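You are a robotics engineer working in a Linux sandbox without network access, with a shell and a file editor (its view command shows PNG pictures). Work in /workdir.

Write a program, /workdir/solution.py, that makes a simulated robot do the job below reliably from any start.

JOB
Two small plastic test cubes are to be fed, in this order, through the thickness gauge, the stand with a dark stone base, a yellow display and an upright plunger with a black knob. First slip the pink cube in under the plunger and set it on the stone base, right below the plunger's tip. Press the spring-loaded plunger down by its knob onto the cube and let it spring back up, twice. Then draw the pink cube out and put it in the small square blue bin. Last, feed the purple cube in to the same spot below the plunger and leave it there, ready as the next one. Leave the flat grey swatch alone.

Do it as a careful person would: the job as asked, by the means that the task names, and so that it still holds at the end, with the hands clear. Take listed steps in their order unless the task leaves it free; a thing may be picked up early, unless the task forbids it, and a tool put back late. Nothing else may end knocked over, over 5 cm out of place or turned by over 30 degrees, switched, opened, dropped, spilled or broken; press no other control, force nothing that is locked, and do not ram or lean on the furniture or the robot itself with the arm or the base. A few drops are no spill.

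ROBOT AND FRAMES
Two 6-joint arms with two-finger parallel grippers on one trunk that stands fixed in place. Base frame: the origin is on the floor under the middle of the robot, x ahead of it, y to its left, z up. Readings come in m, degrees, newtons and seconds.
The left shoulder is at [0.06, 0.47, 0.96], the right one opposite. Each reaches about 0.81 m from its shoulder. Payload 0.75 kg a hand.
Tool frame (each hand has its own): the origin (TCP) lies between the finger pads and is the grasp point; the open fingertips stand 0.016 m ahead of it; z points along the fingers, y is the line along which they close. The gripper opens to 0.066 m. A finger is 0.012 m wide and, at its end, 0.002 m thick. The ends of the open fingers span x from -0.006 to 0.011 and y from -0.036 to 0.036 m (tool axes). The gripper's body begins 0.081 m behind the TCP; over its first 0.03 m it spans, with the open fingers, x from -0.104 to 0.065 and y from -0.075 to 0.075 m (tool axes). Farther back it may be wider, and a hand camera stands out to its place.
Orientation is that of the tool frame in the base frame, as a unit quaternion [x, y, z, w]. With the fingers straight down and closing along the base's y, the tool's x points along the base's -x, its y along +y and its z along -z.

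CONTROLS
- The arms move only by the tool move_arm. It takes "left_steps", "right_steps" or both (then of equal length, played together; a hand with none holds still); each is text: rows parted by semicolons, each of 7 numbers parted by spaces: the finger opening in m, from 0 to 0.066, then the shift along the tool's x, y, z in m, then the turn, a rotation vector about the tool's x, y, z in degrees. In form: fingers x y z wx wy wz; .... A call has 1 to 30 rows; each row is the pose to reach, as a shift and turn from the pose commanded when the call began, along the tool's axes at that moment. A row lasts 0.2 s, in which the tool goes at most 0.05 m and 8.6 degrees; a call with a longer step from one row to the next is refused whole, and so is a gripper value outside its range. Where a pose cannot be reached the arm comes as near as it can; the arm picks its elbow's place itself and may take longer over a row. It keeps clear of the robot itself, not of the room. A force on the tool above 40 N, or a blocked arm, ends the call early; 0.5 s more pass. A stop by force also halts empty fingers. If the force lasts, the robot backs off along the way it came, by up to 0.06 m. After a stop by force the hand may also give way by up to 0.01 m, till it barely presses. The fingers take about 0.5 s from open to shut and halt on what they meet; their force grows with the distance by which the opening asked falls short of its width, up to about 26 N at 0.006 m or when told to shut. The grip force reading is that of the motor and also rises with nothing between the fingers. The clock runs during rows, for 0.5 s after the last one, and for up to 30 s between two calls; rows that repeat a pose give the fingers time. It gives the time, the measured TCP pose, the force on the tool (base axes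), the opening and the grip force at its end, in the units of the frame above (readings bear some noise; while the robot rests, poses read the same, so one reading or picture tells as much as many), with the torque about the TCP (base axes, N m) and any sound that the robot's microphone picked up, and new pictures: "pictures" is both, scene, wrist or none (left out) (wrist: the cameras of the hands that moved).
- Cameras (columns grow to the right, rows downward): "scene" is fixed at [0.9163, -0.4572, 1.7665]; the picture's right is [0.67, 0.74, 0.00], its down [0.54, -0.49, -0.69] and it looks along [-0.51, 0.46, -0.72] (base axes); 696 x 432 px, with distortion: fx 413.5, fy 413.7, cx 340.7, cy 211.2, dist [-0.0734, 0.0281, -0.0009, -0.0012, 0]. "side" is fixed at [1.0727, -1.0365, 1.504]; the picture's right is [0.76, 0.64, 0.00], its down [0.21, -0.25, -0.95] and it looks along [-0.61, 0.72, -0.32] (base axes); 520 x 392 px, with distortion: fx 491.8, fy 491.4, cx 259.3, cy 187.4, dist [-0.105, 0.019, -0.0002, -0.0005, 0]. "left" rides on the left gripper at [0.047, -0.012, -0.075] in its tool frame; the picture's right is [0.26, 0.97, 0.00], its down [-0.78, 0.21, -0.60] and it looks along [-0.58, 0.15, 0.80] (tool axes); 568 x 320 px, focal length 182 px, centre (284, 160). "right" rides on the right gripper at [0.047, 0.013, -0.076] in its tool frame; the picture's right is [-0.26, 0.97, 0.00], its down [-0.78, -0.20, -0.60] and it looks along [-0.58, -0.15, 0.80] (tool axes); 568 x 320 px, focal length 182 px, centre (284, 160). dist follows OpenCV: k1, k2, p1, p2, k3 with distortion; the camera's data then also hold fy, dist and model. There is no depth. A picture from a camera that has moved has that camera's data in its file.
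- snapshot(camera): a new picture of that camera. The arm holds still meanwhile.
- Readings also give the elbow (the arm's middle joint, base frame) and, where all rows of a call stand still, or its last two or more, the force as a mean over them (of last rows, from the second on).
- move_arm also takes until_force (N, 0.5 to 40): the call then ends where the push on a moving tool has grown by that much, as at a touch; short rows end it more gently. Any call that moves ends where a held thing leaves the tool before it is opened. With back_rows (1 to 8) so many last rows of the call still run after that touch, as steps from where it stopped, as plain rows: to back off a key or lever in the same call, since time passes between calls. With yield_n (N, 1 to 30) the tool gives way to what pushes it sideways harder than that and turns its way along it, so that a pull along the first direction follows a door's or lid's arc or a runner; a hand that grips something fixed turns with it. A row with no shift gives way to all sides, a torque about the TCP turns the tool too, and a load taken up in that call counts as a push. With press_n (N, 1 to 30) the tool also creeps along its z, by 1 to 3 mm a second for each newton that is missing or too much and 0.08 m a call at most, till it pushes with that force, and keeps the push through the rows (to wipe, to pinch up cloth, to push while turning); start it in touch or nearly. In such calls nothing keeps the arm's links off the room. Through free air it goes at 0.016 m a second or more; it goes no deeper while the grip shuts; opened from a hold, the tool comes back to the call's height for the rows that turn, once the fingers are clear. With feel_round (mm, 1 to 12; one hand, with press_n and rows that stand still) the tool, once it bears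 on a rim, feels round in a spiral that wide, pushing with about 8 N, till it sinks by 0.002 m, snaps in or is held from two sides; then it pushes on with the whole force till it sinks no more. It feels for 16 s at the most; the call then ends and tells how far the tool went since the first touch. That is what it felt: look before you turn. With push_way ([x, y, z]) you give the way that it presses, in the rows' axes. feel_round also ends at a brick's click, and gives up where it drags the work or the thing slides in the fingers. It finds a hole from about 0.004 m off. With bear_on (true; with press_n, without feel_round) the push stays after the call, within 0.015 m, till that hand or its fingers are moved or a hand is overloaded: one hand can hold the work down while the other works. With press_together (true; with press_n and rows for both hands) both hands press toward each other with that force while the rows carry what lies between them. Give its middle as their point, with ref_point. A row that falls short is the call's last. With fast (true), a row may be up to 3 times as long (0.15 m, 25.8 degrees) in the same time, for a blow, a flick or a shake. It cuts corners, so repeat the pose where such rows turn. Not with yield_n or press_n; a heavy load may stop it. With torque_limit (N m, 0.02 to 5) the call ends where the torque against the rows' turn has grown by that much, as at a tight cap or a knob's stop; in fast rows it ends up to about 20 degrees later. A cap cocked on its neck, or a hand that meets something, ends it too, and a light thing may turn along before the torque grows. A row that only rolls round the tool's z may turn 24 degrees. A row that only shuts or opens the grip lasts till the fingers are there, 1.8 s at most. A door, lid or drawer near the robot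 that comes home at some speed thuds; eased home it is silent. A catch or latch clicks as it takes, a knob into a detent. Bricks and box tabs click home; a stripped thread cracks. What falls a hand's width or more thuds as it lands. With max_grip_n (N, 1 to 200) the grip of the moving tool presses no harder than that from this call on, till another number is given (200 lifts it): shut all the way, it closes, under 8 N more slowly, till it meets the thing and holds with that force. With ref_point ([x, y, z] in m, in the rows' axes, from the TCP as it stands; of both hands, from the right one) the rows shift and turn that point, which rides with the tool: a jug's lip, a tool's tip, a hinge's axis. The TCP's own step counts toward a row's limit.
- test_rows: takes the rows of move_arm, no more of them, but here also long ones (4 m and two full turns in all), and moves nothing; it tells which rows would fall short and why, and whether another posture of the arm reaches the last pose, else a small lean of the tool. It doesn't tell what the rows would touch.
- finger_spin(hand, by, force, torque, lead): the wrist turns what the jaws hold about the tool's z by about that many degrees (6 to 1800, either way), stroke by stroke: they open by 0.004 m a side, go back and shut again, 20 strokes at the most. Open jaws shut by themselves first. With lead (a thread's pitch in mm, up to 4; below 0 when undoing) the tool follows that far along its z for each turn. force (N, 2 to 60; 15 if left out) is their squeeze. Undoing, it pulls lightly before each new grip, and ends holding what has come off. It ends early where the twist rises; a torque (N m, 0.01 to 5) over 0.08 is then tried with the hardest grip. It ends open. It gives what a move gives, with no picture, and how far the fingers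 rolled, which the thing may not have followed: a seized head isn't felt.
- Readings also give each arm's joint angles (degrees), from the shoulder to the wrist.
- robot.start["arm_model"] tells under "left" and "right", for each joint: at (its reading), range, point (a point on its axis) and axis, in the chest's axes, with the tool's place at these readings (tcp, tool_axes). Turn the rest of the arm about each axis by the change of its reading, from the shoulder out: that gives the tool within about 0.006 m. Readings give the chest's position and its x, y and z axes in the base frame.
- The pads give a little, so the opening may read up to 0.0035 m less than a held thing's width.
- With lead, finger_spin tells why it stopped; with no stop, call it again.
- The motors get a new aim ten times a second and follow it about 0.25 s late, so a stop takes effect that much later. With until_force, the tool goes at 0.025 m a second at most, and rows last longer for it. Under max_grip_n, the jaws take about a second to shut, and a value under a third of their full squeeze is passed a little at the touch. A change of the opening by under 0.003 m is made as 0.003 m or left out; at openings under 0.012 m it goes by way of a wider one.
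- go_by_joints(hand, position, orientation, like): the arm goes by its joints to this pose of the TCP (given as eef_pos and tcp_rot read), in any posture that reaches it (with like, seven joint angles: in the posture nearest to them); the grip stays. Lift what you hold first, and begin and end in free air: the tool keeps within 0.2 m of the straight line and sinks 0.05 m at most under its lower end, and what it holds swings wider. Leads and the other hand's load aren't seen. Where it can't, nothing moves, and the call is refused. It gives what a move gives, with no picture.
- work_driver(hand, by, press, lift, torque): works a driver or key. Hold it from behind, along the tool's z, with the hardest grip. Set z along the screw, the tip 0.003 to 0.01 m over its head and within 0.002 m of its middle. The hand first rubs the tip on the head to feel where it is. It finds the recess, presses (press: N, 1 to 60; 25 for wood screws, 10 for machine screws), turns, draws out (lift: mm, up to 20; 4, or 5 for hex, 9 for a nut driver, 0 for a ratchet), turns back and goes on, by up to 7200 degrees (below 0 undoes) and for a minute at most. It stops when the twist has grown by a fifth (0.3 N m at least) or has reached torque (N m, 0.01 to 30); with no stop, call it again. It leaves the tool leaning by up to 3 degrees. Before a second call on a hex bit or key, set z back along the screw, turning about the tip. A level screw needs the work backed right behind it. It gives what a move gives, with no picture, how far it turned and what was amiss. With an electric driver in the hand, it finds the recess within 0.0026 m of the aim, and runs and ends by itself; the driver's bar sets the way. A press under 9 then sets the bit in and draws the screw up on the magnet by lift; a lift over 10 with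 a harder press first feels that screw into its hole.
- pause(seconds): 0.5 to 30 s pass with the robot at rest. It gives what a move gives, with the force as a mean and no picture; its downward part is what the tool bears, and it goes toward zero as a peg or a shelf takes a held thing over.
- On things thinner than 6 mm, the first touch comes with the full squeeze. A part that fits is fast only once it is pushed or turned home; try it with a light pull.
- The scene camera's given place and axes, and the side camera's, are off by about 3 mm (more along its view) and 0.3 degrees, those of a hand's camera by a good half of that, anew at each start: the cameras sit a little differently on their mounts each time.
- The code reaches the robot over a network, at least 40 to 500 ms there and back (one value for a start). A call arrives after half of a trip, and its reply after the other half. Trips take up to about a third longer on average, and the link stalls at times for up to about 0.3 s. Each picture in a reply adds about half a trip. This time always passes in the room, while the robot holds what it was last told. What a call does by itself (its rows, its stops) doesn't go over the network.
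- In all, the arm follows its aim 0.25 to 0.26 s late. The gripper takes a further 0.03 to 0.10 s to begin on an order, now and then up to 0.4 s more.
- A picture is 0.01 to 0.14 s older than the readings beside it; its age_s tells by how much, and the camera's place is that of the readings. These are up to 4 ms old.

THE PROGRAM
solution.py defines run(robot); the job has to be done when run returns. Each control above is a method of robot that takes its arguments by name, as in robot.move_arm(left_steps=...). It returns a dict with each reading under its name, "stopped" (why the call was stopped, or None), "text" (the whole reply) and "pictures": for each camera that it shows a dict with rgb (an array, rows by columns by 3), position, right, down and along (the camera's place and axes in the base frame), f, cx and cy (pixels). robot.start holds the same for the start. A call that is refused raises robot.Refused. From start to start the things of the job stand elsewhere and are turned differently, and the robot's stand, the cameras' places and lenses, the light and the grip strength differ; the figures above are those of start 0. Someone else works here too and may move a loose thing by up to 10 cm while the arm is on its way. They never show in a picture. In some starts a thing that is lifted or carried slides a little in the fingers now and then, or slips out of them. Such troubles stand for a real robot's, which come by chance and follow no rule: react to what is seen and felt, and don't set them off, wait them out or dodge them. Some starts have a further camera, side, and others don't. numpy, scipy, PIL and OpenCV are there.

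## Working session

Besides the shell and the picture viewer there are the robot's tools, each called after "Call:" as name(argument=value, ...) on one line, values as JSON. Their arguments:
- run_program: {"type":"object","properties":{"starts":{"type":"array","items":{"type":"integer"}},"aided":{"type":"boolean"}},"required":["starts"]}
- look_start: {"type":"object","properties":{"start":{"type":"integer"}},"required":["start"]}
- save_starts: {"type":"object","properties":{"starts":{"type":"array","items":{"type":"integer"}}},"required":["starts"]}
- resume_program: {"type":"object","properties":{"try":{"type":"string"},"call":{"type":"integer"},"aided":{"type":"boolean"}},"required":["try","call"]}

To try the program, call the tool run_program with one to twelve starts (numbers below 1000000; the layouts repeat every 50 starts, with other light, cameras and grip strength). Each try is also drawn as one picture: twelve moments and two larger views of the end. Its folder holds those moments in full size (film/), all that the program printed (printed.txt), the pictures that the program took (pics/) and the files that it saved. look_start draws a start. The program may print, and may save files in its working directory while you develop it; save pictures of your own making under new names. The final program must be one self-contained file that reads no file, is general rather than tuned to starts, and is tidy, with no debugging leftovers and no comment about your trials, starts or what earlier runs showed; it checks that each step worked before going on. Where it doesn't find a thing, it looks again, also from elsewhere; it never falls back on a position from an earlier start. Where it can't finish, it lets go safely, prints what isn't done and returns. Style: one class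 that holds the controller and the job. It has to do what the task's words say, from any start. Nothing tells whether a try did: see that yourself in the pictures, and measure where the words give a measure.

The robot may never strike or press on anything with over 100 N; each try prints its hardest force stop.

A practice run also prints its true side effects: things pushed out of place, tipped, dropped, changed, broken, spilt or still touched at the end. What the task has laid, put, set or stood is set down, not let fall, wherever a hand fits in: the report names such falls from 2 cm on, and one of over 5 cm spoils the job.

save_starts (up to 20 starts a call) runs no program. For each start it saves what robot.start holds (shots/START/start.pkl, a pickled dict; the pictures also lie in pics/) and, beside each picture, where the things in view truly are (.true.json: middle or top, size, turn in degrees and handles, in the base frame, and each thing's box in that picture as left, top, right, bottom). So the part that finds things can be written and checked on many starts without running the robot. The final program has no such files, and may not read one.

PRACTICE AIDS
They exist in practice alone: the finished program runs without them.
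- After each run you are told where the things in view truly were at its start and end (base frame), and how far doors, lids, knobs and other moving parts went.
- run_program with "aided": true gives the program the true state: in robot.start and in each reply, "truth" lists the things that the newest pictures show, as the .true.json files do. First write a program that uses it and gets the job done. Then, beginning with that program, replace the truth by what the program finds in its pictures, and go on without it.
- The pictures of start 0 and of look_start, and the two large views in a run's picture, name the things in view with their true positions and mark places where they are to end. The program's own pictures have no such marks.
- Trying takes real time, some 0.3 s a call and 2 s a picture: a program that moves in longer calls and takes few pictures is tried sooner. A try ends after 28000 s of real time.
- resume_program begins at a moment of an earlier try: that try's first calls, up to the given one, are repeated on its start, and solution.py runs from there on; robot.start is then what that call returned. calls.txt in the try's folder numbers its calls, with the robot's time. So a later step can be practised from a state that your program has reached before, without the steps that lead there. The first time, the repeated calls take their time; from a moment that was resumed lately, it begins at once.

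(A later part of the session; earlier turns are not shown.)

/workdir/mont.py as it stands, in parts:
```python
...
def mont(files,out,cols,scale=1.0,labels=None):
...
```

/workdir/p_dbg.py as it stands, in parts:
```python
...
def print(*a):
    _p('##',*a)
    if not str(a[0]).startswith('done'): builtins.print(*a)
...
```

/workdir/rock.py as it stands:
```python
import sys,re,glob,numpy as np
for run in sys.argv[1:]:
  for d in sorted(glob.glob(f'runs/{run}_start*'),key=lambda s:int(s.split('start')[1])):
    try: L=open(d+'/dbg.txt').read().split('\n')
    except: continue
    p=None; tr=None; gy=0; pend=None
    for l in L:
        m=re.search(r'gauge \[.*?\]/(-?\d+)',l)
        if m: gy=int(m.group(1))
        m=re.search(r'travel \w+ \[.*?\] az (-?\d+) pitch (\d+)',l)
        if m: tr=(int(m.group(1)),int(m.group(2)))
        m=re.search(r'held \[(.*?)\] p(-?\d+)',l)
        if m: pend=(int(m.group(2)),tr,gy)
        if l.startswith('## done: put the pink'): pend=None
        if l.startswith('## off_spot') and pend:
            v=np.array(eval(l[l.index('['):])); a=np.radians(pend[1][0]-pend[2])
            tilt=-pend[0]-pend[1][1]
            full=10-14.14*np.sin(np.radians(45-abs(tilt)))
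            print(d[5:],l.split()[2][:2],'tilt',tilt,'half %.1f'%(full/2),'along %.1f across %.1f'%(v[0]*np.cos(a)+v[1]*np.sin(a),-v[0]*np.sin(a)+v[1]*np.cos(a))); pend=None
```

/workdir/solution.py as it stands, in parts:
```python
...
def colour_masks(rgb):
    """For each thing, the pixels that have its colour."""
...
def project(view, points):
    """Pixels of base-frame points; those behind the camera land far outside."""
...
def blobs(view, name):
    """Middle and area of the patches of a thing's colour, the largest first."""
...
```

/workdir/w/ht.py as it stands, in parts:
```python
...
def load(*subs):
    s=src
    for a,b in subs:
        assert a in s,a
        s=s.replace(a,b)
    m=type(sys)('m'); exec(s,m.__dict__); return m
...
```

Call:
run_program(starts=[166,167,157,142,148,158,132,152])

```text
start 166: the program ran to its end; ended at 247 s after 172 calls; force stops 0; side effects: none; picture: runs/025_start166/film.png
truly, at the start (base frame, m): calibration cube middle [0.397, 0.056, 0.87], turned -21.0 degrees; thickness gauge anvil top [0.515, -0.007, 0.891], turned -90.0 degrees; thickness gauge plunger middle [0.511, -0.007, 1.077], slid to -0.0 (shut 0.0, open 0.055); printed tray middle [0.612, -0.197, 0.882], turned -131.0 degrees; calibration cube middle [0.424, -0.052, 0.87], turned -132.0 degrees
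truly, at the end (base frame, m): calibration cube middle [0.613, -0.197, 0.874], turned 42.0 degrees; thickness gauge anvil top [0.515, -0.007, 0.891], turned -90.0 degrees; thickness gauge plunger middle [0.511, -0.007, 1.077], slid to -0.0 (shut 0.0, open 0.055); printed tray middle [0.613, -0.197, 0.882], turned -131.0 degrees; calibration cube middle [0.517, -0.006, 0.901], turned -174.0 degrees; colour swatch middle [0.488, 0.148, 0.862], turned 45.0 degrees; thickness gauge zero button middle [0.473, -0.007, 1.012], slid to -0.0 (shut 0.0, open 0.005)
truly, parts that move: thickness gauge plunger slides from 0 (shut) to 55 (open) mm: -0 at the start, -0 to 35.6 on the way, -0 at the end; thickness gauge zero button slides from 0 (shut) to 5 (open) mm: -0 at the start, -0 to -0 on the way, -0 at the end; dryer heat dial turns from 0 (shut) to 120 (open) degrees: 0 at the start, 0 to 0 on the way, 0 at the end; filament dryer start button slides from 0 (shut) to 5 (open) mm: -0 at the start, -0 to -0 on the way, -0 at the end; filament dryer lid turns from 0 (shut) to 100 (open) degrees: -0 at the start, -0 to -0 on the way, -0 at the end; ultrasonic timer dial turns from 0 (shut) to 60 (open) degrees: 0 at the start, 0 to 0 on the way, 0 at the end; ultrasonic cleaner start button slides from 0 (shut) to 5 (open) mm: -0 at the start, -0 to -0 on the way, -0 at the end

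start 167: the program ran to its end; ended at 726 s after 458 calls; force stops 0; side effects: none; picture: runs/025_start167/film.png
truly, at the start (base frame, m): calibration cube middle [0.415, -0.091, 0.87], turned 62.0 degrees; thickness gauge anvil top [0.469, 0.059, 0.891], turned -45.0 degrees; thickness gauge plunger middle [0.466, 0.056, 1.077], slid to -0.0 (shut 0.0, open 0.055); printed tray middle [0.646, -0.025, 0.882], turned -85.0 degrees; calibration cube middle [0.448, -0.04, 0.87], turned -127.0 degrees; cable clip middle [0.423, 0.541, 1.346], turned 8.0 degrees; filament dryer lid middle [0.48, 0.438, 1.008], turned to -0.0 degrees (shut 0.0, open 100.0); cable clip middle [0.425, 0.585, 1.346], turned 9.0 degrees; cable clip middle [0.471, 0.542, 1.346], turned -18.0 degrees; hardware cabinet clips drawer middle [0.45, 0.588, 1.353], slid to 0.0 (shut 0.0, open 0.129); calibration cube middle [0.531, 0.535, 1.349], turned 3.0 degrees; filament dryer middle [0.48, 0.44, 0.907], turned 0.0 degrees; calibration cube middle [0.533, 0.577, 1.349], turned 12.0 degrees; dryer heat dial middle [0.398, 0.296, 0.9], turned to 0.0 degrees (shut 0.0, open 120.0); hardware cabinet belts drawer middle [0.45, 0.588, 1.425], slid to 0.0 (shut 0.0, open 0.129); calibration cube middle [0.563, 0.537, 1.349], turned -6.0 degrees
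truly, at the end (base frame, m): calibration cube middle [0.624, -0.038, 0.874], turned -150.0 degrees; thickness gauge anvil top [0.469, 0.059, 0.891], turned -45.0 degrees; thickness gauge plunger middle [0.466, 0.056, 1.077], slid to -0.0 (shut 0.0, open 0.055); printed tray middle [0.646, -0.025, 0.882], turned -85.0 degrees; calibration cube middle [0.448, -0.04, 0.87], turned -127.0 degrees; filament dryer lid middle [0.48, 0.438, 1.008], turned to -0.0 degrees (shut 0.0, open 100.0); cable clip middle [0.423, 0.541, 1.346], turned 8.0 degrees; dryer heat dial middle [0.398, 0.296, 0.9], turned to 0.0 degrees (shut 0.0, open 120.0); cable clip middle [0.471, 0.542, 1.346], turned -18.0 degrees; cable clip middle [0.425, 0.585, 1.346], turned 9.0 degrees; hardware cabinet clips drawer middle [0.45, 0.588, 1.353], slid to 0.0 (shut 0.0, open 0.129); filament dryer start button middle [0.468, 0.304, 0.905], slid to -0.0 (shut 0.0, open 0.005); filament dryer middle [0.48, 0.44, 0.907], turned 0.0 degrees; calibration cube middle [0.531, 0.535, 1.349], turned 3.0 degrees; calibration cube middle [0.533, 0.577, 1.349], turned 12.0 degrees; calibration cube middle [0.563, 0.537, 1.349], turned -6.0 degrees
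truly, parts that move: thickness gauge plunger slides from 0 (shut) to 55 (open) mm: -0 at the start, -0 to 35.6 on the way, -0 at the end; filament dryer lid turns from 0 (shut) to 100 (open) degrees: -0 at the start, -0 to -0 on the way, -0 at the end; hardware cabinet clips drawer slides from 0 (shut) to 129 (open) mm: 0 at the start, 0 to 0 on the way, 0 at the end; dryer heat dial turns from 0 (shut) to 120 (open) degrees: 0 at the start, 0 to 0 on the way, 0 at the end; hardware cabinet belts drawer slides from 0 (shut) to 129 (open) mm: 0 at the start, 0 to 0 on the way, 0 at the end; thickness gauge zero button slides from 0 (shut) to 5 (open) mm: -0 at the start, -0 to -0 on the way, -0 at the end; filament dryer start button slides from 0 (shut) to 5 (open) mm: -0 at the start, -0 to -0 on the way, -0 at the end; ultrasonic timer dial turns from 0 (shut) to 60 (open) degrees: 0 at the start, 0 to 0 on the way, 0 at the end
put the pink cube in the bin: the pink cube isn't seen in the bin
put the pink cube in the bin: the pink cube is nowhere to be seen
put the pink cube in the bin: the pink cube is nowhere to be seen
put the pink cube in the bin: the pink cube is nowhere to be seen
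put the pink cube in the bin: the pink cube is nowhere to be seen
put the pink cube in the bin: the pink cube is nowhere to be seen
put the pink cube in the bin: the pink cube is nowhere to be seen
not done: put the pink cube in the bin
not done: set the purple cube under the plunger

start 157: the program ran to its end; ended at 279 s after 165 calls; force stops 0; side effects: none; picture: runs/025_start157/film.png
truly, at the start (base frame, m): calibration cube middle [0.431, 0.193, 0.87], turned -145.0 degrees; thickness gauge anvil top [0.515, 0.134, 0.891], turned -90.0 degrees; thickness gauge plunger middle [0.511, 0.134, 1.077], slid to -0.0 (shut 0.0, open 0.055); printed tray middle [0.595, -0.034, 0.882], turned -35.0 degrees; calibration cube middle [0.396, 0.085, 0.87], turned 141.0 degrees; colour swatch middle [0.488, 0.29, 0.862], turned 45.0 degrees; thickness gauge zero button middle [0.473, 0.134, 1.012], slid to -0.0 (shut 0.0, open 0.005); dryer heat dial middle [0.632, 0.352, 0.9], turned to 0.0 degrees (shut 0.0, open 120.0)
truly, at the end (base frame, m): calibration cube middle [0.597, -0.034, 0.874], turned 155.0 degrees; thickness gauge anvil top [0.515, 0.134, 0.891], turned -90.0 degrees; thickness gauge plunger middle [0.511, 0.134, 1.077], slid to -0.0 (shut 0.0, open 0.055); printed tray middle [0.595, -0.034, 0.882], turned -35.0 degrees; calibration cube middle [0.515, 0.136, 0.901], turned 125.0 degrees; thickness gauge zero button middle [0.473, 0.134, 1.012], slid to -0.0 (shut 0.0, open 0.005); colour swatch middle [0.488, 0.29, 0.862], turned 45.0 degrees; thickness gauge middle [0.533, 0.134, 0.972], turned -90.0 degrees; dryer heat dial middle [0.632, 0.352, 0.9], turned to 0.0 degrees (shut 0.0, open 120.0)
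truly, parts that move: thickness gauge plunger slides from 0 (shut) to 55 (open) mm: -0 at the start, -0 to 35.7 on the way, -0 at the end; thickness gauge zero button slides from 0 (shut) to 5 (open) mm: -0 at the start, -0 to -0 on the way, -0 at the end; dryer heat dial turns from 0 (shut) to 120 (open) degrees: 0 at the start, 0 to 0 on the way, 0 at the end; filament dryer start button slides from 0 (shut) to 5 (open) mm: -0 at the start, -0 to -0 on the way, -0 at the end; filament dryer lid turns from 0 (shut) to 100 (open) degrees: -0 at the start, -0 to -0 on the way, -0 at the end; ultrasonic timer dial turns from 0 (shut) to 60 (open) degrees: 0 at the start, 0 to 0 on the way, 0 at the end; ultrasonic cleaner start button slides from 0 (shut) to 5 (open) mm: -0 at the start, -0 to -0 on the way, -0 at the end

start 142: the program ran to its end; ended at 223 s after 144 calls; force stops 0; side effects: none; picture: runs/025_start142/film.png
truly, at the start (base frame, m): calibration cube middle [0.385, 0.03, 0.87], turned -84.0 degrees; thickness gauge anvil top [0.515, -0.007, 0.891], turned -90.0 degrees; thickness gauge plunger middle [0.511, -0.007, 1.077], slid to -0.0 (shut 0.0, open 0.055); printed tray middle [0.592, -0.245, 0.882], turned 5.0 degrees; calibration cube middle [0.392, -0.033, 0.87], turned -36.0 degrees
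truly, at the end (base frame, m): calibration cube middle [0.589, -0.247, 0.874], turned 178.0 degrees; thickness gauge anvil top [0.515, -0.007, 0.891], turned -90.0 degrees; thickness gauge plunger middle [0.511, -0.007, 1.077], slid to -0.0 (shut 0.0, open 0.055); printed tray middle [0.592, -0.245, 0.882], turned 5.0 degrees; calibration cube middle [0.518, -0.007, 0.901], turned -85.0 degrees
truly, parts that move: thickness gauge plunger slides from 0 (shut) to 55 (open) mm: -0 at the start, -0 to 35.6 on the way, -0 at the end; thickness gauge zero button slides from 0 (shut) to 5 (open) mm: -0 at the start, -0 to -0 on the way, -0 at the end; filament dryer start button slides from 0 (shut) to 5 (open) mm: -0 at the start, -0 to -0 on the way, -0 at the end; dryer heat dial turns from 0 (shut) to 120 (open) degrees: 0 at the start, 0 to 0 on the way, 0 at the end; filament dryer lid turns from 0 (shut) to 100 (open) degrees: -0 at the start, -0 to -0 on the way, -0 at the end; ultrasonic timer dial turns from 0 (shut) to 60 (open) degrees: 0 at the start, 0 to 0 on the way, 0 at the end; ultrasonic cleaner start button slides from 0 (shut) to 5 (open) mm: -0 at the start, -0 to -0 on the way, -0 at the end

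start 148: the program ran to its end; ended at 268 s after 171 calls; force stops 0; side effects: none; picture: runs/025_start148/film.png
truly, at the start (base frame, m): calibration cube middle [0.336, -0.006, 0.87], turned 133.0 degrees; thickness gauge anvil top [0.515, -0.007, 0.891], turned -90.0 degrees; thickness gauge plunger middle [0.511, -0.007, 1.077], slid to -0.0 (shut 0.0, open 0.055); printed tray middle [0.622, -0.171, 0.882], turned -148.0 degrees; calibration cube middle [0.371, -0.104, 0.87], turned -140.0 degrees
truly, at the end (base frame, m): calibration cube middle [0.63, -0.172, 0.874], turned 123.0 degrees; thickness gauge anvil top [0.515, -0.007, 0.891], turned -90.0 degrees; thickness gauge plunger middle [0.511, -0.007, 1.077], slid to -0.0 (shut 0.0, open 0.055); printed tray middle [0.622, -0.171, 0.882], turned -148.0 degrees; calibration cube middle [0.515, -0.008, 0.901], turned -180.0 degrees
truly, parts that move: thickness gauge plunger slides from 0 (shut) to 55 (open) mm: -0 at the start, -0 to 35.6 on the way, -0 at the end; filament dryer start button slides from 0 (shut) to 5 (open) mm: -0 at the start, -0 to -0 on the way, -0 at the end; dryer heat dial turns from 0 (shut) to 120 (open) degrees: 0 at the start, 0 to 0 on the way, 0 at the end; thickness gauge zero button slides from 0 (shut) to 5 (open) mm: -0 at the start, -0 to -0 on the way, -0 at the end; filament dryer lid turns from 0 (shut) to 100 (open) degrees: -0 at the start, -0 to -0 on the way, -0 at the end; ultrasonic timer dial turns from 0 (shut) to 60 (open) degrees: 0 at the start, 0 to 0 on the way, 0 at the end; ultrasonic cleaner start button slides from 0 (shut) to 5 (open) mm: -0 at the start, -0 to -0 on the way, -0 at the end

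start 158: the program ran to its end; ended at 280 s after 167 calls; force stops 0; side effects: none; picture: runs/025_start158/film.png
truly, at the start (base frame, m): calibration cube middle [0.415, 0.03, 0.87], turned 47.0 degrees; thickness gauge anvil top [0.515, -0.007, 0.891], turned -90.0 degrees; thickness gauge plunger middle [0.511, -0.007, 1.077], slid to -0.0 (shut 0.0, open 0.055); printed tray middle [0.629, -0.186, 0.882], turned 83.0 degrees; calibration cube middle [0.396, -0.037, 0.87], turned -94.0 degrees
truly, at the end (base frame, m): calibration cube middle [0.627, -0.194, 0.874], turned -41.0 degrees; thickness gauge anvil top [0.515, -0.007, 0.891], turned -90.0 degrees; thickness gauge plunger middle [0.511, -0.007, 1.077], slid to -0.0 (shut 0.0, open 0.055); printed tray middle [0.629, -0.186, 0.882], turned 83.0 degrees; calibration cube middle [0.515, -0.008, 0.901], turned -105.0 degrees
truly, parts that move: thickness gauge plunger slides from 0 (shut) to 55 (open) mm: -0 at the start, -0 to 35.6 on the way, -0 at the end; filament dryer start button slides from 0 (shut) to 5 (open) mm: -0 at the start, -0 to -0 on the way, -0 at the end; dryer heat dial turns from 0 (shut) to 120 (open) degrees: 0 at the start, 0 to 0 on the way, 0 at the end; thickness gauge zero button slides from 0 (shut) to 5 (open) mm: -0 at the start, -0 to -0 on the way, -0 at the end; filament dryer lid turns from 0 (shut) to 100 (open) degrees: -0 at the start, -0 to -0 on the way, -0 at the end; ultrasonic timer dial turns from 0 (shut) to 60 (open) degrees: 0 at the start, 0 to 0 on the way, 0 at the end

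start 132: the program ran to its end; ended at 305 s after 168 calls; force stops 0; side effects: none; picture: runs/025_start132/film.png
truly, at the start (base frame, m): calibration cube middle [0.348, 0.045, 0.87], turned -106.0 degrees; thickness gauge anvil top [0.469, 0.059, 0.891], turned -45.0 degrees; thickness gauge plunger middle [0.466, 0.056, 1.077], slid to -0.0 (shut 0.0, open 0.055); printed tray middle [0.672, -0.049, 0.882], turned -53.0 degrees; calibration cube middle [0.398, -0.08, 0.87], turned -131.0 degrees; cable clip middle [0.423, 0.541, 1.346], turned 8.0 degrees; filament dryer lid middle [0.48, 0.438, 1.008], turned to -0.0 degrees (shut 0.0, open 100.0); cable clip middle [0.425, 0.585, 1.346], turned 9.0 degrees; cable clip middle [0.471, 0.542, 1.346], turned -18.0 degrees; hardware cabinet clips drawer middle [0.45, 0.588, 1.353], slid to 0.0 (shut 0.0, open 0.129); calibration cube middle [0.531, 0.535, 1.349], turned 3.0 degrees; filament dryer middle [0.48, 0.44, 0.907], turned 0.0 degrees; dryer heat dial middle [0.398, 0.296, 0.9], turned to 0.0 degrees (shut 0.0, open 120.0); hardware cabinet belts drawer middle [0.45, 0.588, 1.425], slid to 0.0 (shut 0.0, open 0.129); calibration cube middle [0.563, 0.537, 1.349], turned -6.0 degrees; filament dryer start button middle [0.468, 0.304, 0.905], slid to -0.0 (shut 0.0, open 0.005)
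truly, at the end (base frame, m): calibration cube middle [0.647, -0.042, 0.874], turned -24.0 degrees; thickness gauge anvil top [0.469, 0.059, 0.891], turned -45.0 degrees; thickness gauge plunger middle [0.466, 0.056, 1.077], slid to -0.0 (shut 0.0, open 0.055); printed tray middle [0.672, -0.049, 0.882], turned -53.0 degrees; calibration cube middle [0.47, 0.058, 0.901], turned 176.0 degrees; cable clip middle [0.423, 0.541, 1.346], turned 8.0 degrees; filament dryer lid middle [0.48, 0.438, 1.008], turned to -0.0 degrees (shut 0.0, open 100.0); cable clip middle [0.425, 0.585, 1.346], turned 9.0 degrees; cable clip middle [0.471, 0.542, 1.346], turned -18.0 degrees; hardware cabinet clips drawer middle [0.45, 0.588, 1.353], slid to 0.0 (shut 0.0, open 0.129); calibration cube middle [0.531, 0.535, 1.349], turned 3.0 degrees; filament dryer middle [0.48, 0.44, 0.907], turned 0.0 degrees; dryer heat dial middle [0.398, 0.296, 0.9], turned to 0.0 degrees (shut 0.0, open 120.0); hardware cabinet belts drawer middle [0.45, 0.588, 1.425], slid to 0.0 (shut 0.0, open 0.129); calibration cube middle [0.563, 0.537, 1.349], turned -6.0 degrees; filament dryer start button middle [0.468, 0.304, 0.905], slid to -0.0 (shut 0.0, open 0.005)
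truly, parts that move: thickness gauge plunger slides from 0 (shut) to 55 (open) mm: -0 at the start, -0 to 35.5 on the way, -0 at the end; filament dryer lid turns from 0 (shut) to 100 (open) degrees: -0 at the start, -0 to -0 on the way, -0 at the end; hardware cabinet clips drawer slides from 0 (shut) to 129 (open) mm: 0 at the start, 0 to 0 on the way, 0 at the end; dryer heat dial turns from 0 (shut) to 120 (open) degrees: 0 at the start, 0 to 0 on the way, 0 at the end; hardware cabinet belts drawer slides from 0 (shut) to 129 (open) mm: 0 at the start, 0 to 0 on the way, 0 at the end; filament dryer start button slides from 0 (shut) to 5 (open) mm: -0 at the start, -0 to -0 on the way, -0 at the end; thickness gauge zero button slides from 0 (shut) to 5 (open) mm: -0 at the start, -0 to -0 on the way, -0 at the end

start 152: the program ran to its end; ended at 283 s after 174 calls; force stops 0; side effects: none; picture: runs/025_start152/film.png
truly, at the start (base frame, m): calibration cube middle [0.349, 0.023, 0.87], turned 25.0 degrees; thickness gauge anvil top [0.469, 0.059, 0.891], turned -45.0 degrees; thickness gauge plunger middle [0.466, 0.056, 1.077], slid to -0.0 (shut 0.0, open 0.055); printed tray middle [0.57, -0.065, 0.882], turned 90.0 degrees; calibration cube middle [0.381, -0.079, 0.87], turned -150.0 degrees; cable clip middle [0.423, 0.541, 1.346], turned 8.0 degrees; filament dryer lid middle [0.48, 0.438, 1.008], turned to -0.0 degrees (shut 0.0, open 100.0); cable clip middle [0.425, 0.585, 1.346], turned 9.0 degrees; cable clip middle [0.471, 0.542, 1.346], turned -18.0 degrees; hardware cabinet clips drawer middle [0.45, 0.588, 1.353], slid to 0.0 (shut 0.0, open 0.129); calibration cube middle [0.531, 0.535, 1.349], turned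 3.0 degrees; filament dryer middle [0.48, 0.44, 0.907], turned 0.0 degrees; hardware cabinet belts drawer middle [0.45, 0.588, 1.425], slid to 0.0 (shut 0.0, open 0.129); dryer heat dial middle [0.398, 0.296, 0.9], turned to 0.0 degrees (shut 0.0, open 120.0); calibration cube middle [0.563, 0.537, 1.349], turned -6.0 degrees; filament dryer start button middle [0.468, 0.304, 0.905], slid to -0.0 (shut 0.0, open 0.005)
truly, at the end (base frame, m): calibration cube middle [0.575, -0.063, 0.874], turned 11.0 degrees; thickness gauge anvil top [0.469, 0.059, 0.891], turned -45.0 degrees; thickness gauge plunger middle [0.466, 0.056, 1.077], slid to -0.0 (shut 0.0, open 0.055); printed tray middle [0.57, -0.068, 0.882], turned 91.0 degrees; calibration cube middle [0.469, 0.056, 0.901], turned 164.0 degrees; cable clip middle [0.423, 0.541, 1.346], turned 8.0 degrees; filament dryer lid middle [0.48, 0.438, 1.008], turned to -0.0 degrees (shut 0.0, open 100.0); cable clip middle [0.425, 0.585, 1.346], turned 9.0 degrees; cable clip middle [0.471, 0.542, 1.346], turned -18.0 degrees; hardware cabinet clips drawer middle [0.45, 0.588, 1.353], slid to 0.0 (shut 0.0, open 0.129); calibration cube middle [0.531, 0.535, 1.349], turned 3.0 degrees; filament dryer middle [0.48, 0.44, 0.907], turned 0.0 degrees; hardware cabinet belts drawer middle [0.45, 0.588, 1.425], slid to 0.0 (shut 0.0, open 0.129); dryer heat dial middle [0.398, 0.296, 0.9], turned to 0.0 degrees (shut 0.0, open 120.0); calibration cube middle [0.563, 0.537, 1.349], turned -6.0 degrees; filament dryer start button middle [0.468, 0.304, 0.905], slid to -0.0 (shut 0.0, open 0.005)
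truly, parts that move: thickness gauge plunger slides from 0 (shut) to 55 (open) mm: -0 at the start, -0 to 35.6 on the way, -0 at the end; filament dryer lid turns from 0 (shut) to 100 (open) degrees: -0 at the start, -0 to -0 on the way, -0 at the end; hardware cabinet clips drawer slides from 0 (shut) to 129 (open) mm: 0 at the start, 0 to 0 on the way, 0 at the end; hardware cabinet belts drawer slides from 0 (shut) to 129 (open) mm: 0 at the start, 0 to 0 on the way, 0 at the end; dryer heat dial turns from 0 (shut) to 120 (open) degrees: 0 at the start, 0 to 0 on the way, 0 at the end; filament dryer start button slides from 0 (shut) to 5 (open) mm: -0 at the start, -0 to -0 on the way, -0 at the end; thickness gauge zero button slides from 0 (shut) to 5 (open) mm: -0 at the start, -0 to -0 on the way, -0 at the end
```

```bash
cd /workdir && python3 sm.py 025; python3 rock.py 025; awk '/done: press the plunger a second/{f=1} f' runs/025_start167/dbg.txt | grep -v '^      q' | cut -c1-200 | sed -n 1,70p; cat mont.py
```

```text
025_start132 F28 ('r', '33.8') pi0.6 | pi0.7 | pi0.5 | | pu1.0 |
025_start142 F28 ('r', '3.0') pi1.6 | pi1.6 | pi1.7 | | pu3.1 |
025_start148 F27 ('r', '5.3') pi1.7 | pi1.7 | pi2.0 | | pu0.8 |
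025_start152 F28 ('r', '15.3') pi1.4 | pi1.5 | pi1.8 | | pu2.5 |
025_start157 F29 ('r', '19.6') pi0.7 | pi0.9 | pi1.2 | | pu0.9 |
025_start158 F27 ('r', '14.3') pi1.7 | pi2.0 | pi2.2 | | pu0.8 |
025_start166 F28 ('r', '0.6') MOVED-pink[-44, -24, 0]@24 pi1.4 | pi1.4 | pi1.5 | | pu1.4 |
025_start167 F25 ('r', '32.4') LOST'pink'@29 MOVED-pink[78, 4, 0]@39 pi1.6 | pi1.7 | pi1.7 | <the pink cube isn't seen in the bin@216> <the pink cube is nowhere to be seen@301> <the pink cube is nowhere to be seen@387> <the pink cube is nowhere to be seen@470> <the pink cube is nowhere to be seen@555> <the pink cube is nowhere to be seen@640> <the pink cube is nowhere to be seen@725> <put the pink cube in the bin@725> <set the purple cube under the plunger@725>
025_start132 pi tilt 14 half 1.4 along 0.6 across -0.3
025_start132 pu tilt 15 half 1.5 along -0.2 across -1.0
025_start142 pi tilt 17 half 1.7 along -1.2 across 1.1
025_start142 pu tilt 34 half 3.7 along 3.1 across -0.3
025_start148 pi tilt 13 half 1.3 along 0.1 across 1.7
025_start148 pu tilt 14 half 1.4 along 0.4 across -0.7
025_start152 pi tilt 17 half 1.7 along -0.8 across 1.2
025_start152 pu tilt 19 half 1.9 along -2.4 across -0.2
025_start157 pi tilt 16 half 1.6 along -0.4 across 0.5
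025_start157 pu tilt 31 half 3.3 along 0.1 across 0.8
025_start158 pi tilt 28 half 2.9 along 1.5 across -0.6
025_start158 pu tilt 13 half 1.3 along -0.4 across -0.7
025_start166 pi tilt 13 half 1.3 along -1.4 across 0.4
025_start166 pu tilt 33 half 3.5 along 1.3 across 0.6
025_start167 pi tilt 13 half 1.3 along -0.2 across 1.6
## done: press the plunger a second time
[162] look scene (0.2s) bin [649.3, -22.2, 860.8]/5 pink [467.3, 63.7, 901.3]/36 purple [446.7, -37.4, 870.6]/53 
[162] travel right [395, -42, 995] az 50 pitch 50 q [53, 14, 94, -3, 33, 5]
[166] look right (0.2s) bin [649.6, -22.0, 860.8]/5 gauge [468.6, 62.8, 890.9]/45 pink [467.2, 63.9, 901.4]/36 purple [446.7, -37.2, 870.6]/53 err [-0.6, -0.2, -0.5, 2.0, 1.0, 0.5] [2.3, -0.4, 0.1]
   bin_way ['right'] ('right', 31.6, np.float64(9.2)) 0.1s
   bin_way ['left'] None 0.1s
[168] travel right [402, 16, 925] az 36 pitch 22 q [63, 29, 102, -121, 30, 135]
[174] look right (0.3s) gauge [468.8, 62.9, 890.9]/45 pink [467.0, 63.7, 901.6]/36 purple [447.0, -37.0, 870.5]/54 err [-0.6, -0.1, -0.5, 2.0, 1.0, 0.5] [2.3, -0.4, -0.2]
   glide [439.6, 43.8, 915.8] miss [-0.9, 0.6, -0.4] F [-10.1, -15.7, 3.7] w 0.042
[177] look right (0.3s) gauge [468.8, 63.0, 891.0]/45 pink [466.3, 63.3, 901.8]/35 purple [446.7, -37.0, 870.5]/54 err [-0.6, -0.1, -0.6, 2.0, 1.0, 0.5] [2.4, -0.4, -0.2]
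   glide [460.7, 59.2, 910.0] miss [0.2, 0.2, 0.4] F [-9.6, -15.5, 4.5] w 0.042
   glide [401.6, 16.4, 924.6] miss [-0.2, 0.3, 2.4] F [8.7, 15.4, -6.7] w 0.0187
[184] look right (0.4s) gauge [468.8, 62.9, 891.0]/45 held [5.6, 0.0, 9.6] p-21 purple [446.9, -37.0, 870.5]/54 err [-0.6, -0.1, -0.6, 2.0, 1.0, 0.5] [2.4, -0.4, -0.2]
   bin_way ['right'] ('right', 32.4, np.float64(8.8)) 0.1s
   bin_way ['right'] ('right', 32.4, np.float64(8.8)) 0.1s
[184] travel right [570, -48, 943] az 20 pitch 28 q [46, 37, 78, -77, 24, 89]
[190] look right (0.2s) bin [649.0, -21.8, 860.9]/5 held [5.6, 0.1, 9.2] p-22 err [-0.6, -0.1, -0.6, 2.0, 1.0, 0.5] [2.4, -0.4, -0.2]
   glide [635.3, -24.4, 938.3] miss [1.7, -5.0, -2.1] F [-16.6, -18.2, 2.4] w 0.0187
   glide [635.3, -24.4, 938.3] miss [0.5, 1.5, 1.7] F [-11.2, -12.9, 3.0] w 0.0187
[194] look right (0.2s) bin [647.7, -22.0, 861.2]/5 held [5.5, 0.1, 9.4] p-22 err [-0.6, -0.1, -0.6, 2.0, 1.0, 0.5] [2.4, -0.4, -0.2]
   glide [633.3, -24.5, 930.1] miss [-0.2, -0.8, -1.8] F [-0.5, 0.2, 3.4] w 0.0187
   glide [633.3, -24.5, 918.1] miss [-0.1, -0.5, -0.0] F [-2.8, -2.5, 5.5] w 0.0187
   glide [569.5, -48.3, 943.3] miss [1.1, 1.7, -4.1] F [14.2, 15.6, -6.3] w 0.0278
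[203] look right (0.1s) bin [647.6, -21.9, 861.3]/5 err [-0.6, -0.1, -0.6, 2.0, 1.0, 0.5] [2.4, -0.4, -0.2]
[203] travel right [564, -108, 972] az 40 pitch 60 q [35, 35, 59, 3, 55, -6]
[209] look right (0.1s) bin [647.3, -21.3, 861.3]/5 gauge [468.8, 63.0, 890.9]/45 err [-0.6, -0.1, -0.6, 2.0, 0.9, 0.7] [2.3, -0.4, -0.3]
[209] travel right [579, -165, 1002] az 60 pitch 60 q [25, 34, 56, 18, 66, -39]
[212] look right (0.1s) bin [646.9, -20.7, 861.4]/5 gauge [468.8, 63.0, 890.9]/45 purple [447.1, -36.8, 870.5]/53 err [-0.6, -0.1, -0.6, 2.0, 1.0, 0.6] [2.2, -0.4, -0.3]
[212] travel right [551, -92, 972] az 30 pitch 60 q [39, 35, 60, -5, 56, 11]
[216] look right (0.1s) bin [647.0, -21.2, 861.4]/5 gauge [468.8, 63.0, 890.9]/45 err [-0.7, -0.1, -0.6, 2.0, 1.0, 0.6] [2.1, -0.3, -0.3]
[216] look scene (0.3s) bin [647.0, -21.3, 861.4]/5 
[216] look side (0.1s) bin [646.8, -21.4, 861.4]/6 purple [447.0, -36.9, 870.5]/53 
## put the pink cube in the bin: the pink cube isn't seen in the bin
[216] look scene (0.3s) bin [646.9, -21.7, 861.3]/5 
[216] look right (0.1s) bin [647.0, -21.5, 861.4]/5 gauge [468.8, 63.0, 890.9]/45 err [-0.7, -0.1, -0.6, 2.0, 1.0, 0.6] [2.0, -0.3, -0.3]
[216] travel right [564, -107, 972] az 40 pitch 60 q [35, 35, 60, 3, 55, -6]
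[221] look right (0.1s) bin [646.9, -21.5, 861.4]/5 err [-0.7, -0.1, -0.6, 2.0, 1.0, 0.6] [2.0, -0.3, -0.3]
[221] travel right [578, -165, 1003] az 60 pitch 60 q [25, 34, 56, 18, 66, -39]
[224] look right (0.2s) bin [646.7, -20.7, 861.4]/5 gauge [468.8, 63.0, 890.9]/45 err [-0.7, -0.1, -0.6, 2.0, 1.0, 0.6] [1.9, -0.2, -0.3]
[224] travel right [550, -92, 972] az 30 pitch 60 q [39, 35, 60, -6, 55, 11]
[228] look right (0.1s) bin [647.0, -21.1, 861.5]/5 gauge [468.8, 63.0, 890.9]/45 err [-0.7, -0.1, -0.6, 2.0, 1.0, 0.5] [1.9, -0.3, -0.3]
[228] look scene (0.4s) bin [647.1, -21.3, 861.4]/5 
[228] look side (0.1s) bin [646.8, -21.3, 861.4]/6 purple [447.0, -37.0, 870.5]/53 
[228] travel right [580, -88, 947] az 40 pitch 55 q [36, 39, 60, 4, 46, -6]
[232] look right (0.1s) bin [646.7, -21.3, 861.5]/6 err [-0.7, -0.1, -0.6, 2.0, 1.0, 0.5] [1.9, -0.3, -0.3]
[232] travel right [534, -127, 1029] az 40 pitch 65 q [35, 30, 56, 2, 69, -5]
[236] look right (0.1s) bin [647.4, -21.2, 861.4]/5 gauge [468.7, 62.9, 890.9]/45 err [-0.7, -0.1, -0.6, 2.0, 1.1, 0.6] [2.0, -0.4, -0.5]
[236] travel right [323, -114, 1038] az 50 pitch 75 q [54, 6, 88, -1, 71, 4]
[240] look right (0.1s) bin [647.6, -21.3, 861.4]/6 gauge [468.8, 63.0, 891.0]/45 purple [447.2, -36.9, 870.5]/52 err [-0.6, -0.1, -0.6, 2.1, 1.0, 0.5] [1.9, -0.2, -0.3]
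[240] travel right [437, -201, 1038] az 40 pitch 75 q [35, 10, 83, 1, 72, -5]
[244] look right (0.1s) bin [648.0, -20.9, 861.3]/6 purple [447.3, -36.8, 870.5]/53 err [-0.6, -0.1, -0.6, 2.1, 1.0, 0.5] [1.9, -0.2, -0.3]
[244] travel right [306, 11, 1015] az 60 pitch 65 q [63, 20, 75, -2, 60, 4]
[249] look right (0.2s) bin [648.2, -21.5, 861.4]/5 gauge [468.8, 63.0, 891.0]/45 purple [447.2, -36.9, 870.5]/53 err [-0.6, -0.0, -0.6, 2.1, 1.0, 0.4] [1.8, -0.4, -0.3]
[249] travel right [283, -385, 1161] az 129 pitch 88 q [19, -19, 90, 2, 110, 0]
[256] look scene (0.2s) bin [648.1, -21.7, 861.3]/5 purple [447.3, -37.1, 870.4]/54 
[256] look side (0.1s) bin [647.7, -21.8, 861.3]/6 purple [447.3, -37.2, 870.4]/53 
[256] travel left [434, -46, 935] az 10 pitch 35 q [-69, 58, 36, 55, 79, -87]
[271] look left (0.2s) bin [649.6, -24.0, 861.4]/5 gauge [470.8, 61.1, 891.0]/44 purple [449.2, -39.1, 870.4]/53 err [0.6, -0.5, 0.2, -2.7, 0.8, 0.9] [-0.2, 1.0, 0.0]
[271] travel left [399, 129, 1008] az -30 pitch 45 q [-51, 1, 110, 31, 29, -43]
[283] look left (0.3s) bin [650.6, -25.2, 861.4]/5 gauge [471.3, 60.5, 890.9]/44 purple [449.7, -39.8, 870.4]/52 err [1.2, -0.7, 0.3, -2.6, 0.1, 1.4] [3.4, 0.8, -4.2]
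[283] travel left [341, 91, 1039] az -60 pitch 75 q [-53, 12, 80, -2, 73, 8]
[288] look left (0.3s) gauge [471.2, 59.8, 891.0]/44 purple [449.6, -40.3, 870.4]/52 err [1.1, -0.7, 0.2, -2.9, 0.5, 1.6] [3.2, 0.4, -2.9]
[288] travel left [364, 87, 1042] az -50 pitch 55 q [-52, 4, 96, 2, 45, -3]
[292] look left (0.6s) bin [650.3, -26.1, 861.3]/5 gauge [470.7, 59.7, 891.0]/44 purple [449.1, -40.5, 870.4]/51 err [1.0, -0.9, 0.2, -3.0, 0.6, 1.7] [3.9, 0.0, -2.8]
[292] travel left [312, 207, 1057] az -40 pitch 85 q [-46, -2, 94, 1, 84, -7]
[296] look left (0.4s) bin [649.9, -26.5, 861.3]/5 gauge [470.5, 59.5, 891.1]/44 purple [448.7, -40.7, 870.4]/51 err [1.0, -0.9, 0.3, -2.8, 0.5, 1.4] [3.3, 0.1, -3.0]
[296] travel left [280, 385, 1161] az -111 pitch 87 q [-19, -20, 91, -3, 109, 2]
[301] look scene (0.2s) bin [649.7, -26.2, 861.3]/5 purple [448.9, -40.8, 870.4]/52 
[301] look side (0.1s) bin [649.1, -26.1, 861.3]/6 purple [448.9, -40.8, 870.4]/52 
## put the pink cube in the bin: the pink cube is nowhere to be seen
import cv2,sys,numpy as np
def mont(files,out,cols,scale=1.0,labels=None):
    ims=[cv2.imread(f) if isinstance(f,str) else f for f in files]
    ims=[cv2.resize(i,None,fx=scale,fy=scale,interpolation=cv2.INTER_AREA if scale<1 else cv2.INTER_CUBIC) for i in ims]
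    h=max(i.shape[0] for i in ims);w=max(i.shape[1] for i in ims)
    rows=(len(ims)+cols-1)//cols
    M=np.zeros((rows*h,cols*w,3),np.uint8)
    for k,i in enumerate(ims):
        r,c=divmod(k,cols);M[r*h:r*h+i.shape[0],c*w:c*w+i.shape[1]]=i
        if labels: cv2.putText(M,str(labels[k]),(c*w+4,r*h+16),0,0.55,(0,255,255),2)
    cv2.imwrite(out,M)
if __name__=='__main__':
    mont(sys.argv[4:],sys.argv[1],int(sys.argv[2]),float(sys.argv[3]),[f.split('/')[-1][:-4] for f in sys.argv[4:]])
```

```bash
cd /workdir && python3 - <<'EOF'
import pickle,cv2,numpy as np
from mont import mont
L=pickle.load(open('runs/025_start167/log.pkl','rb'))
sel=[e for e in L if 200<e['t']<217 and e['cam']!='side'][:5]+[e for e in L if 235<e['t']<237]
mont([e['rgb'][...,::-1].copy() for e in sel],'w/m167.png',2,1.0,[f"{e['cam']} {e['t']:.0f}" for e in sel])
for e in sel: print(e['cam'],e['t'],e['pose'][:3,3].round(3))
EOF
```

```text
right 203.1 [ 0.481 -0.067  0.932]
right 209.0 [ 0.494 -0.15   1.014]
right 212.4 [ 0.528 -0.232  1.043]
right 216.2 [ 0.473 -0.123  1.012]
scene 216.2 [ 1.133 -0.278  1.702]
right 235.6 [ 0.467 -0.168  1.079]
```

View /workdir/w/m167.png

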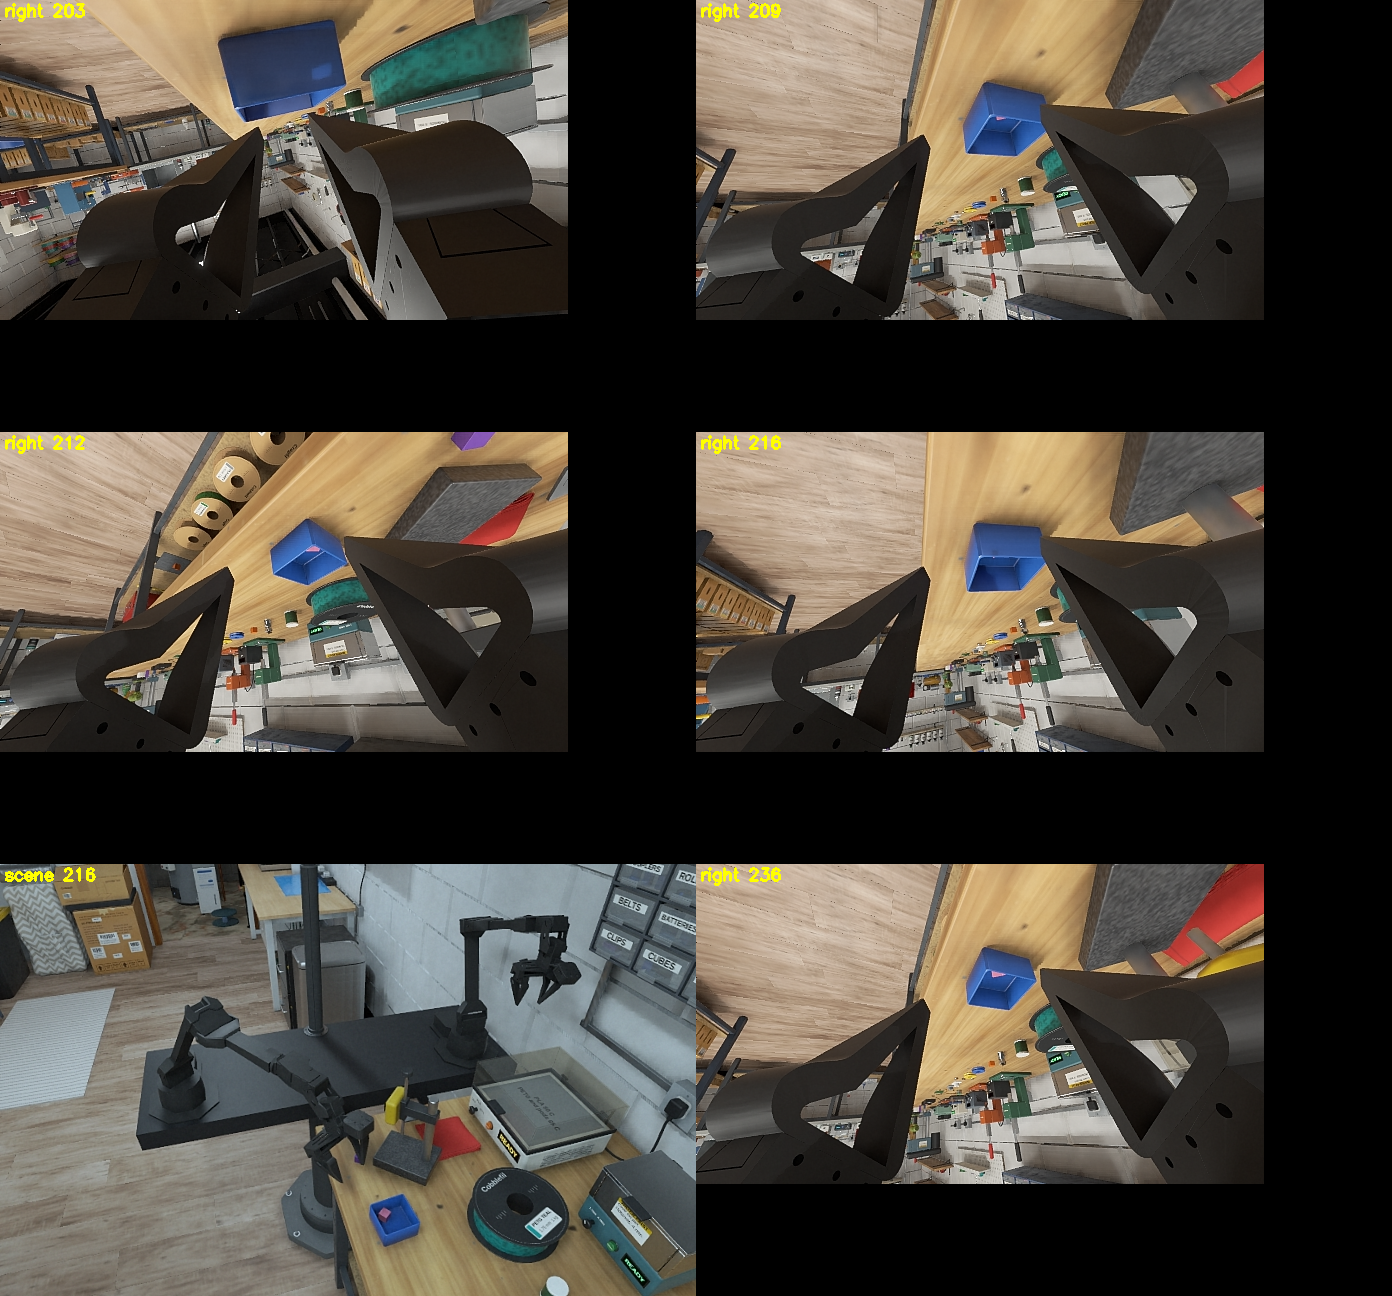

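```bash
cd /workdir && cat > pb.py <<'EOF'
import pickle,cv2,numpy as np,sys
from types import SimpleNamespace
import solution as S
from mont import mont
L=pickle.load(open('runs/025_start167/log.pkl','rb'))
sel=[e for e in L if 205<e['t']<217]+[e for e in L if 235<e['t']<237]
ims=[]
for e in sel:
    rgb=e['rgb'].astype('f4')
    v=SimpleNamespace(pose=e['pose'],lens=e['lens'],dist=e['dist'],rgb=rgb,masks=S.colour_masks(rgb),blind=e['blind'])
    p=S.project(v,np.array([[0.626,-0.034,0.882]]))[0].round().astype(int)
    print(e['cam'],e['t'],p,[(b[0].round(),b[1]) for b in S.blobs(v,'pink') if np.linalg.norm(b[0]-p)<40])
    x,y=p; c=e['rgb'][y-15:y+15,x-15:x+15]; m=v.masks['pink'][y-15:y+15,x-15:x+15]; m2=v.masks['purple'][y-15:y+15,x-15:x+15]
    logs=np.log(cv2.GaussianBlur(rgb,(0,0),0.7)+2)[y-15:y+15,x-15:x+15]
    a=logs[...,0]-logs[...,1]; b=logs[...,2]-logs[...,1]
    i=np.argsort(-a.ravel())[:25:4]; print('   ',[(round(float(a.ravel()[k]),2),round(float(b.ravel()[k]),2)) for k in i], c.reshape(-1,3)[i[0]])
    ims+=[cv2.resize(np.hstack([c[...,::-1],np.dstack([m2*255,m*255,m*255]).astype('u1')]),None,fx=8,fy=8,interpolation=cv2.INTER_NEAREST)]
mont(ims,'w/m167b.png',2,1.0,[f"{e['cam']} {e['t']:.0f}" for e in sel])
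EOF
python3 pb.py
```

```text
right 209.0 [307 111] []
    [(0.32, 0.27), (0.27, 0.28), (0.23, 0.3), (0.2, 0.45), (0.16, 0.42), (0.08, 0.48), (0.03, 0.4)] [197 135 172]
right 212.4 [313 113] []
    [(0.41, 0.22), (0.4, 0.21), (0.39, 0.21), (0.35, 0.24), (0.33, 0.25), (0.31, 0.25), (0.3, 0.26)] [208 132 164]
right 216.2 [302 117] []
    [(-0.17, 0.42), (-0.29, 0.44), (-0.33, 0.49), (-0.33, 0.49), (-0.34, 0.49), (-0.34, 0.5), (-0.34, 0.5)] [164 176 238]
scene 216.2 [386 348] []
    [(0.52, 0.35), (0.49, 0.33), (0.48, 0.33), (0.45, 0.31), (0.43, 0.38), (0.41, 0.37), (0.41, 0.29)] [82 48 69]
side 216.2 [367 302] []
    [(0.26, -0.42), (0.25, -0.42), (0.24, -0.41), (0.23, -0.42), (0.23, -0.4), (0.23, -0.31), (0.22, -0.39)] [156 120  79]
scene 216.2 [386 348] []
    [(0.53, 0.35), (0.5, 0.35), (0.48, 0.33), (0.44, 0.29), (0.43, 0.3), (0.41, 0.3), (0.41, 0.42)] [76 40 61]
right 216.2 [302 118] []
    [(-0.15, 0.43), (-0.23, 0.48), (-0.3, 0.48), (-0.32, 0.48), (-0.33, 0.48), (-0.34, 0.47), (-0.34, 0.48)] [119 129 187]
right 235.6 [302 106] [(array([299., 110.]), 14.0)]
    [(0.41, 0.17), (0.38, 0.19), (0.37, 0.19), (0.35, 0.21), (0.33, 0.23), (0.29, 0.25), (0.28, 0.27)] [216 140 165]
```

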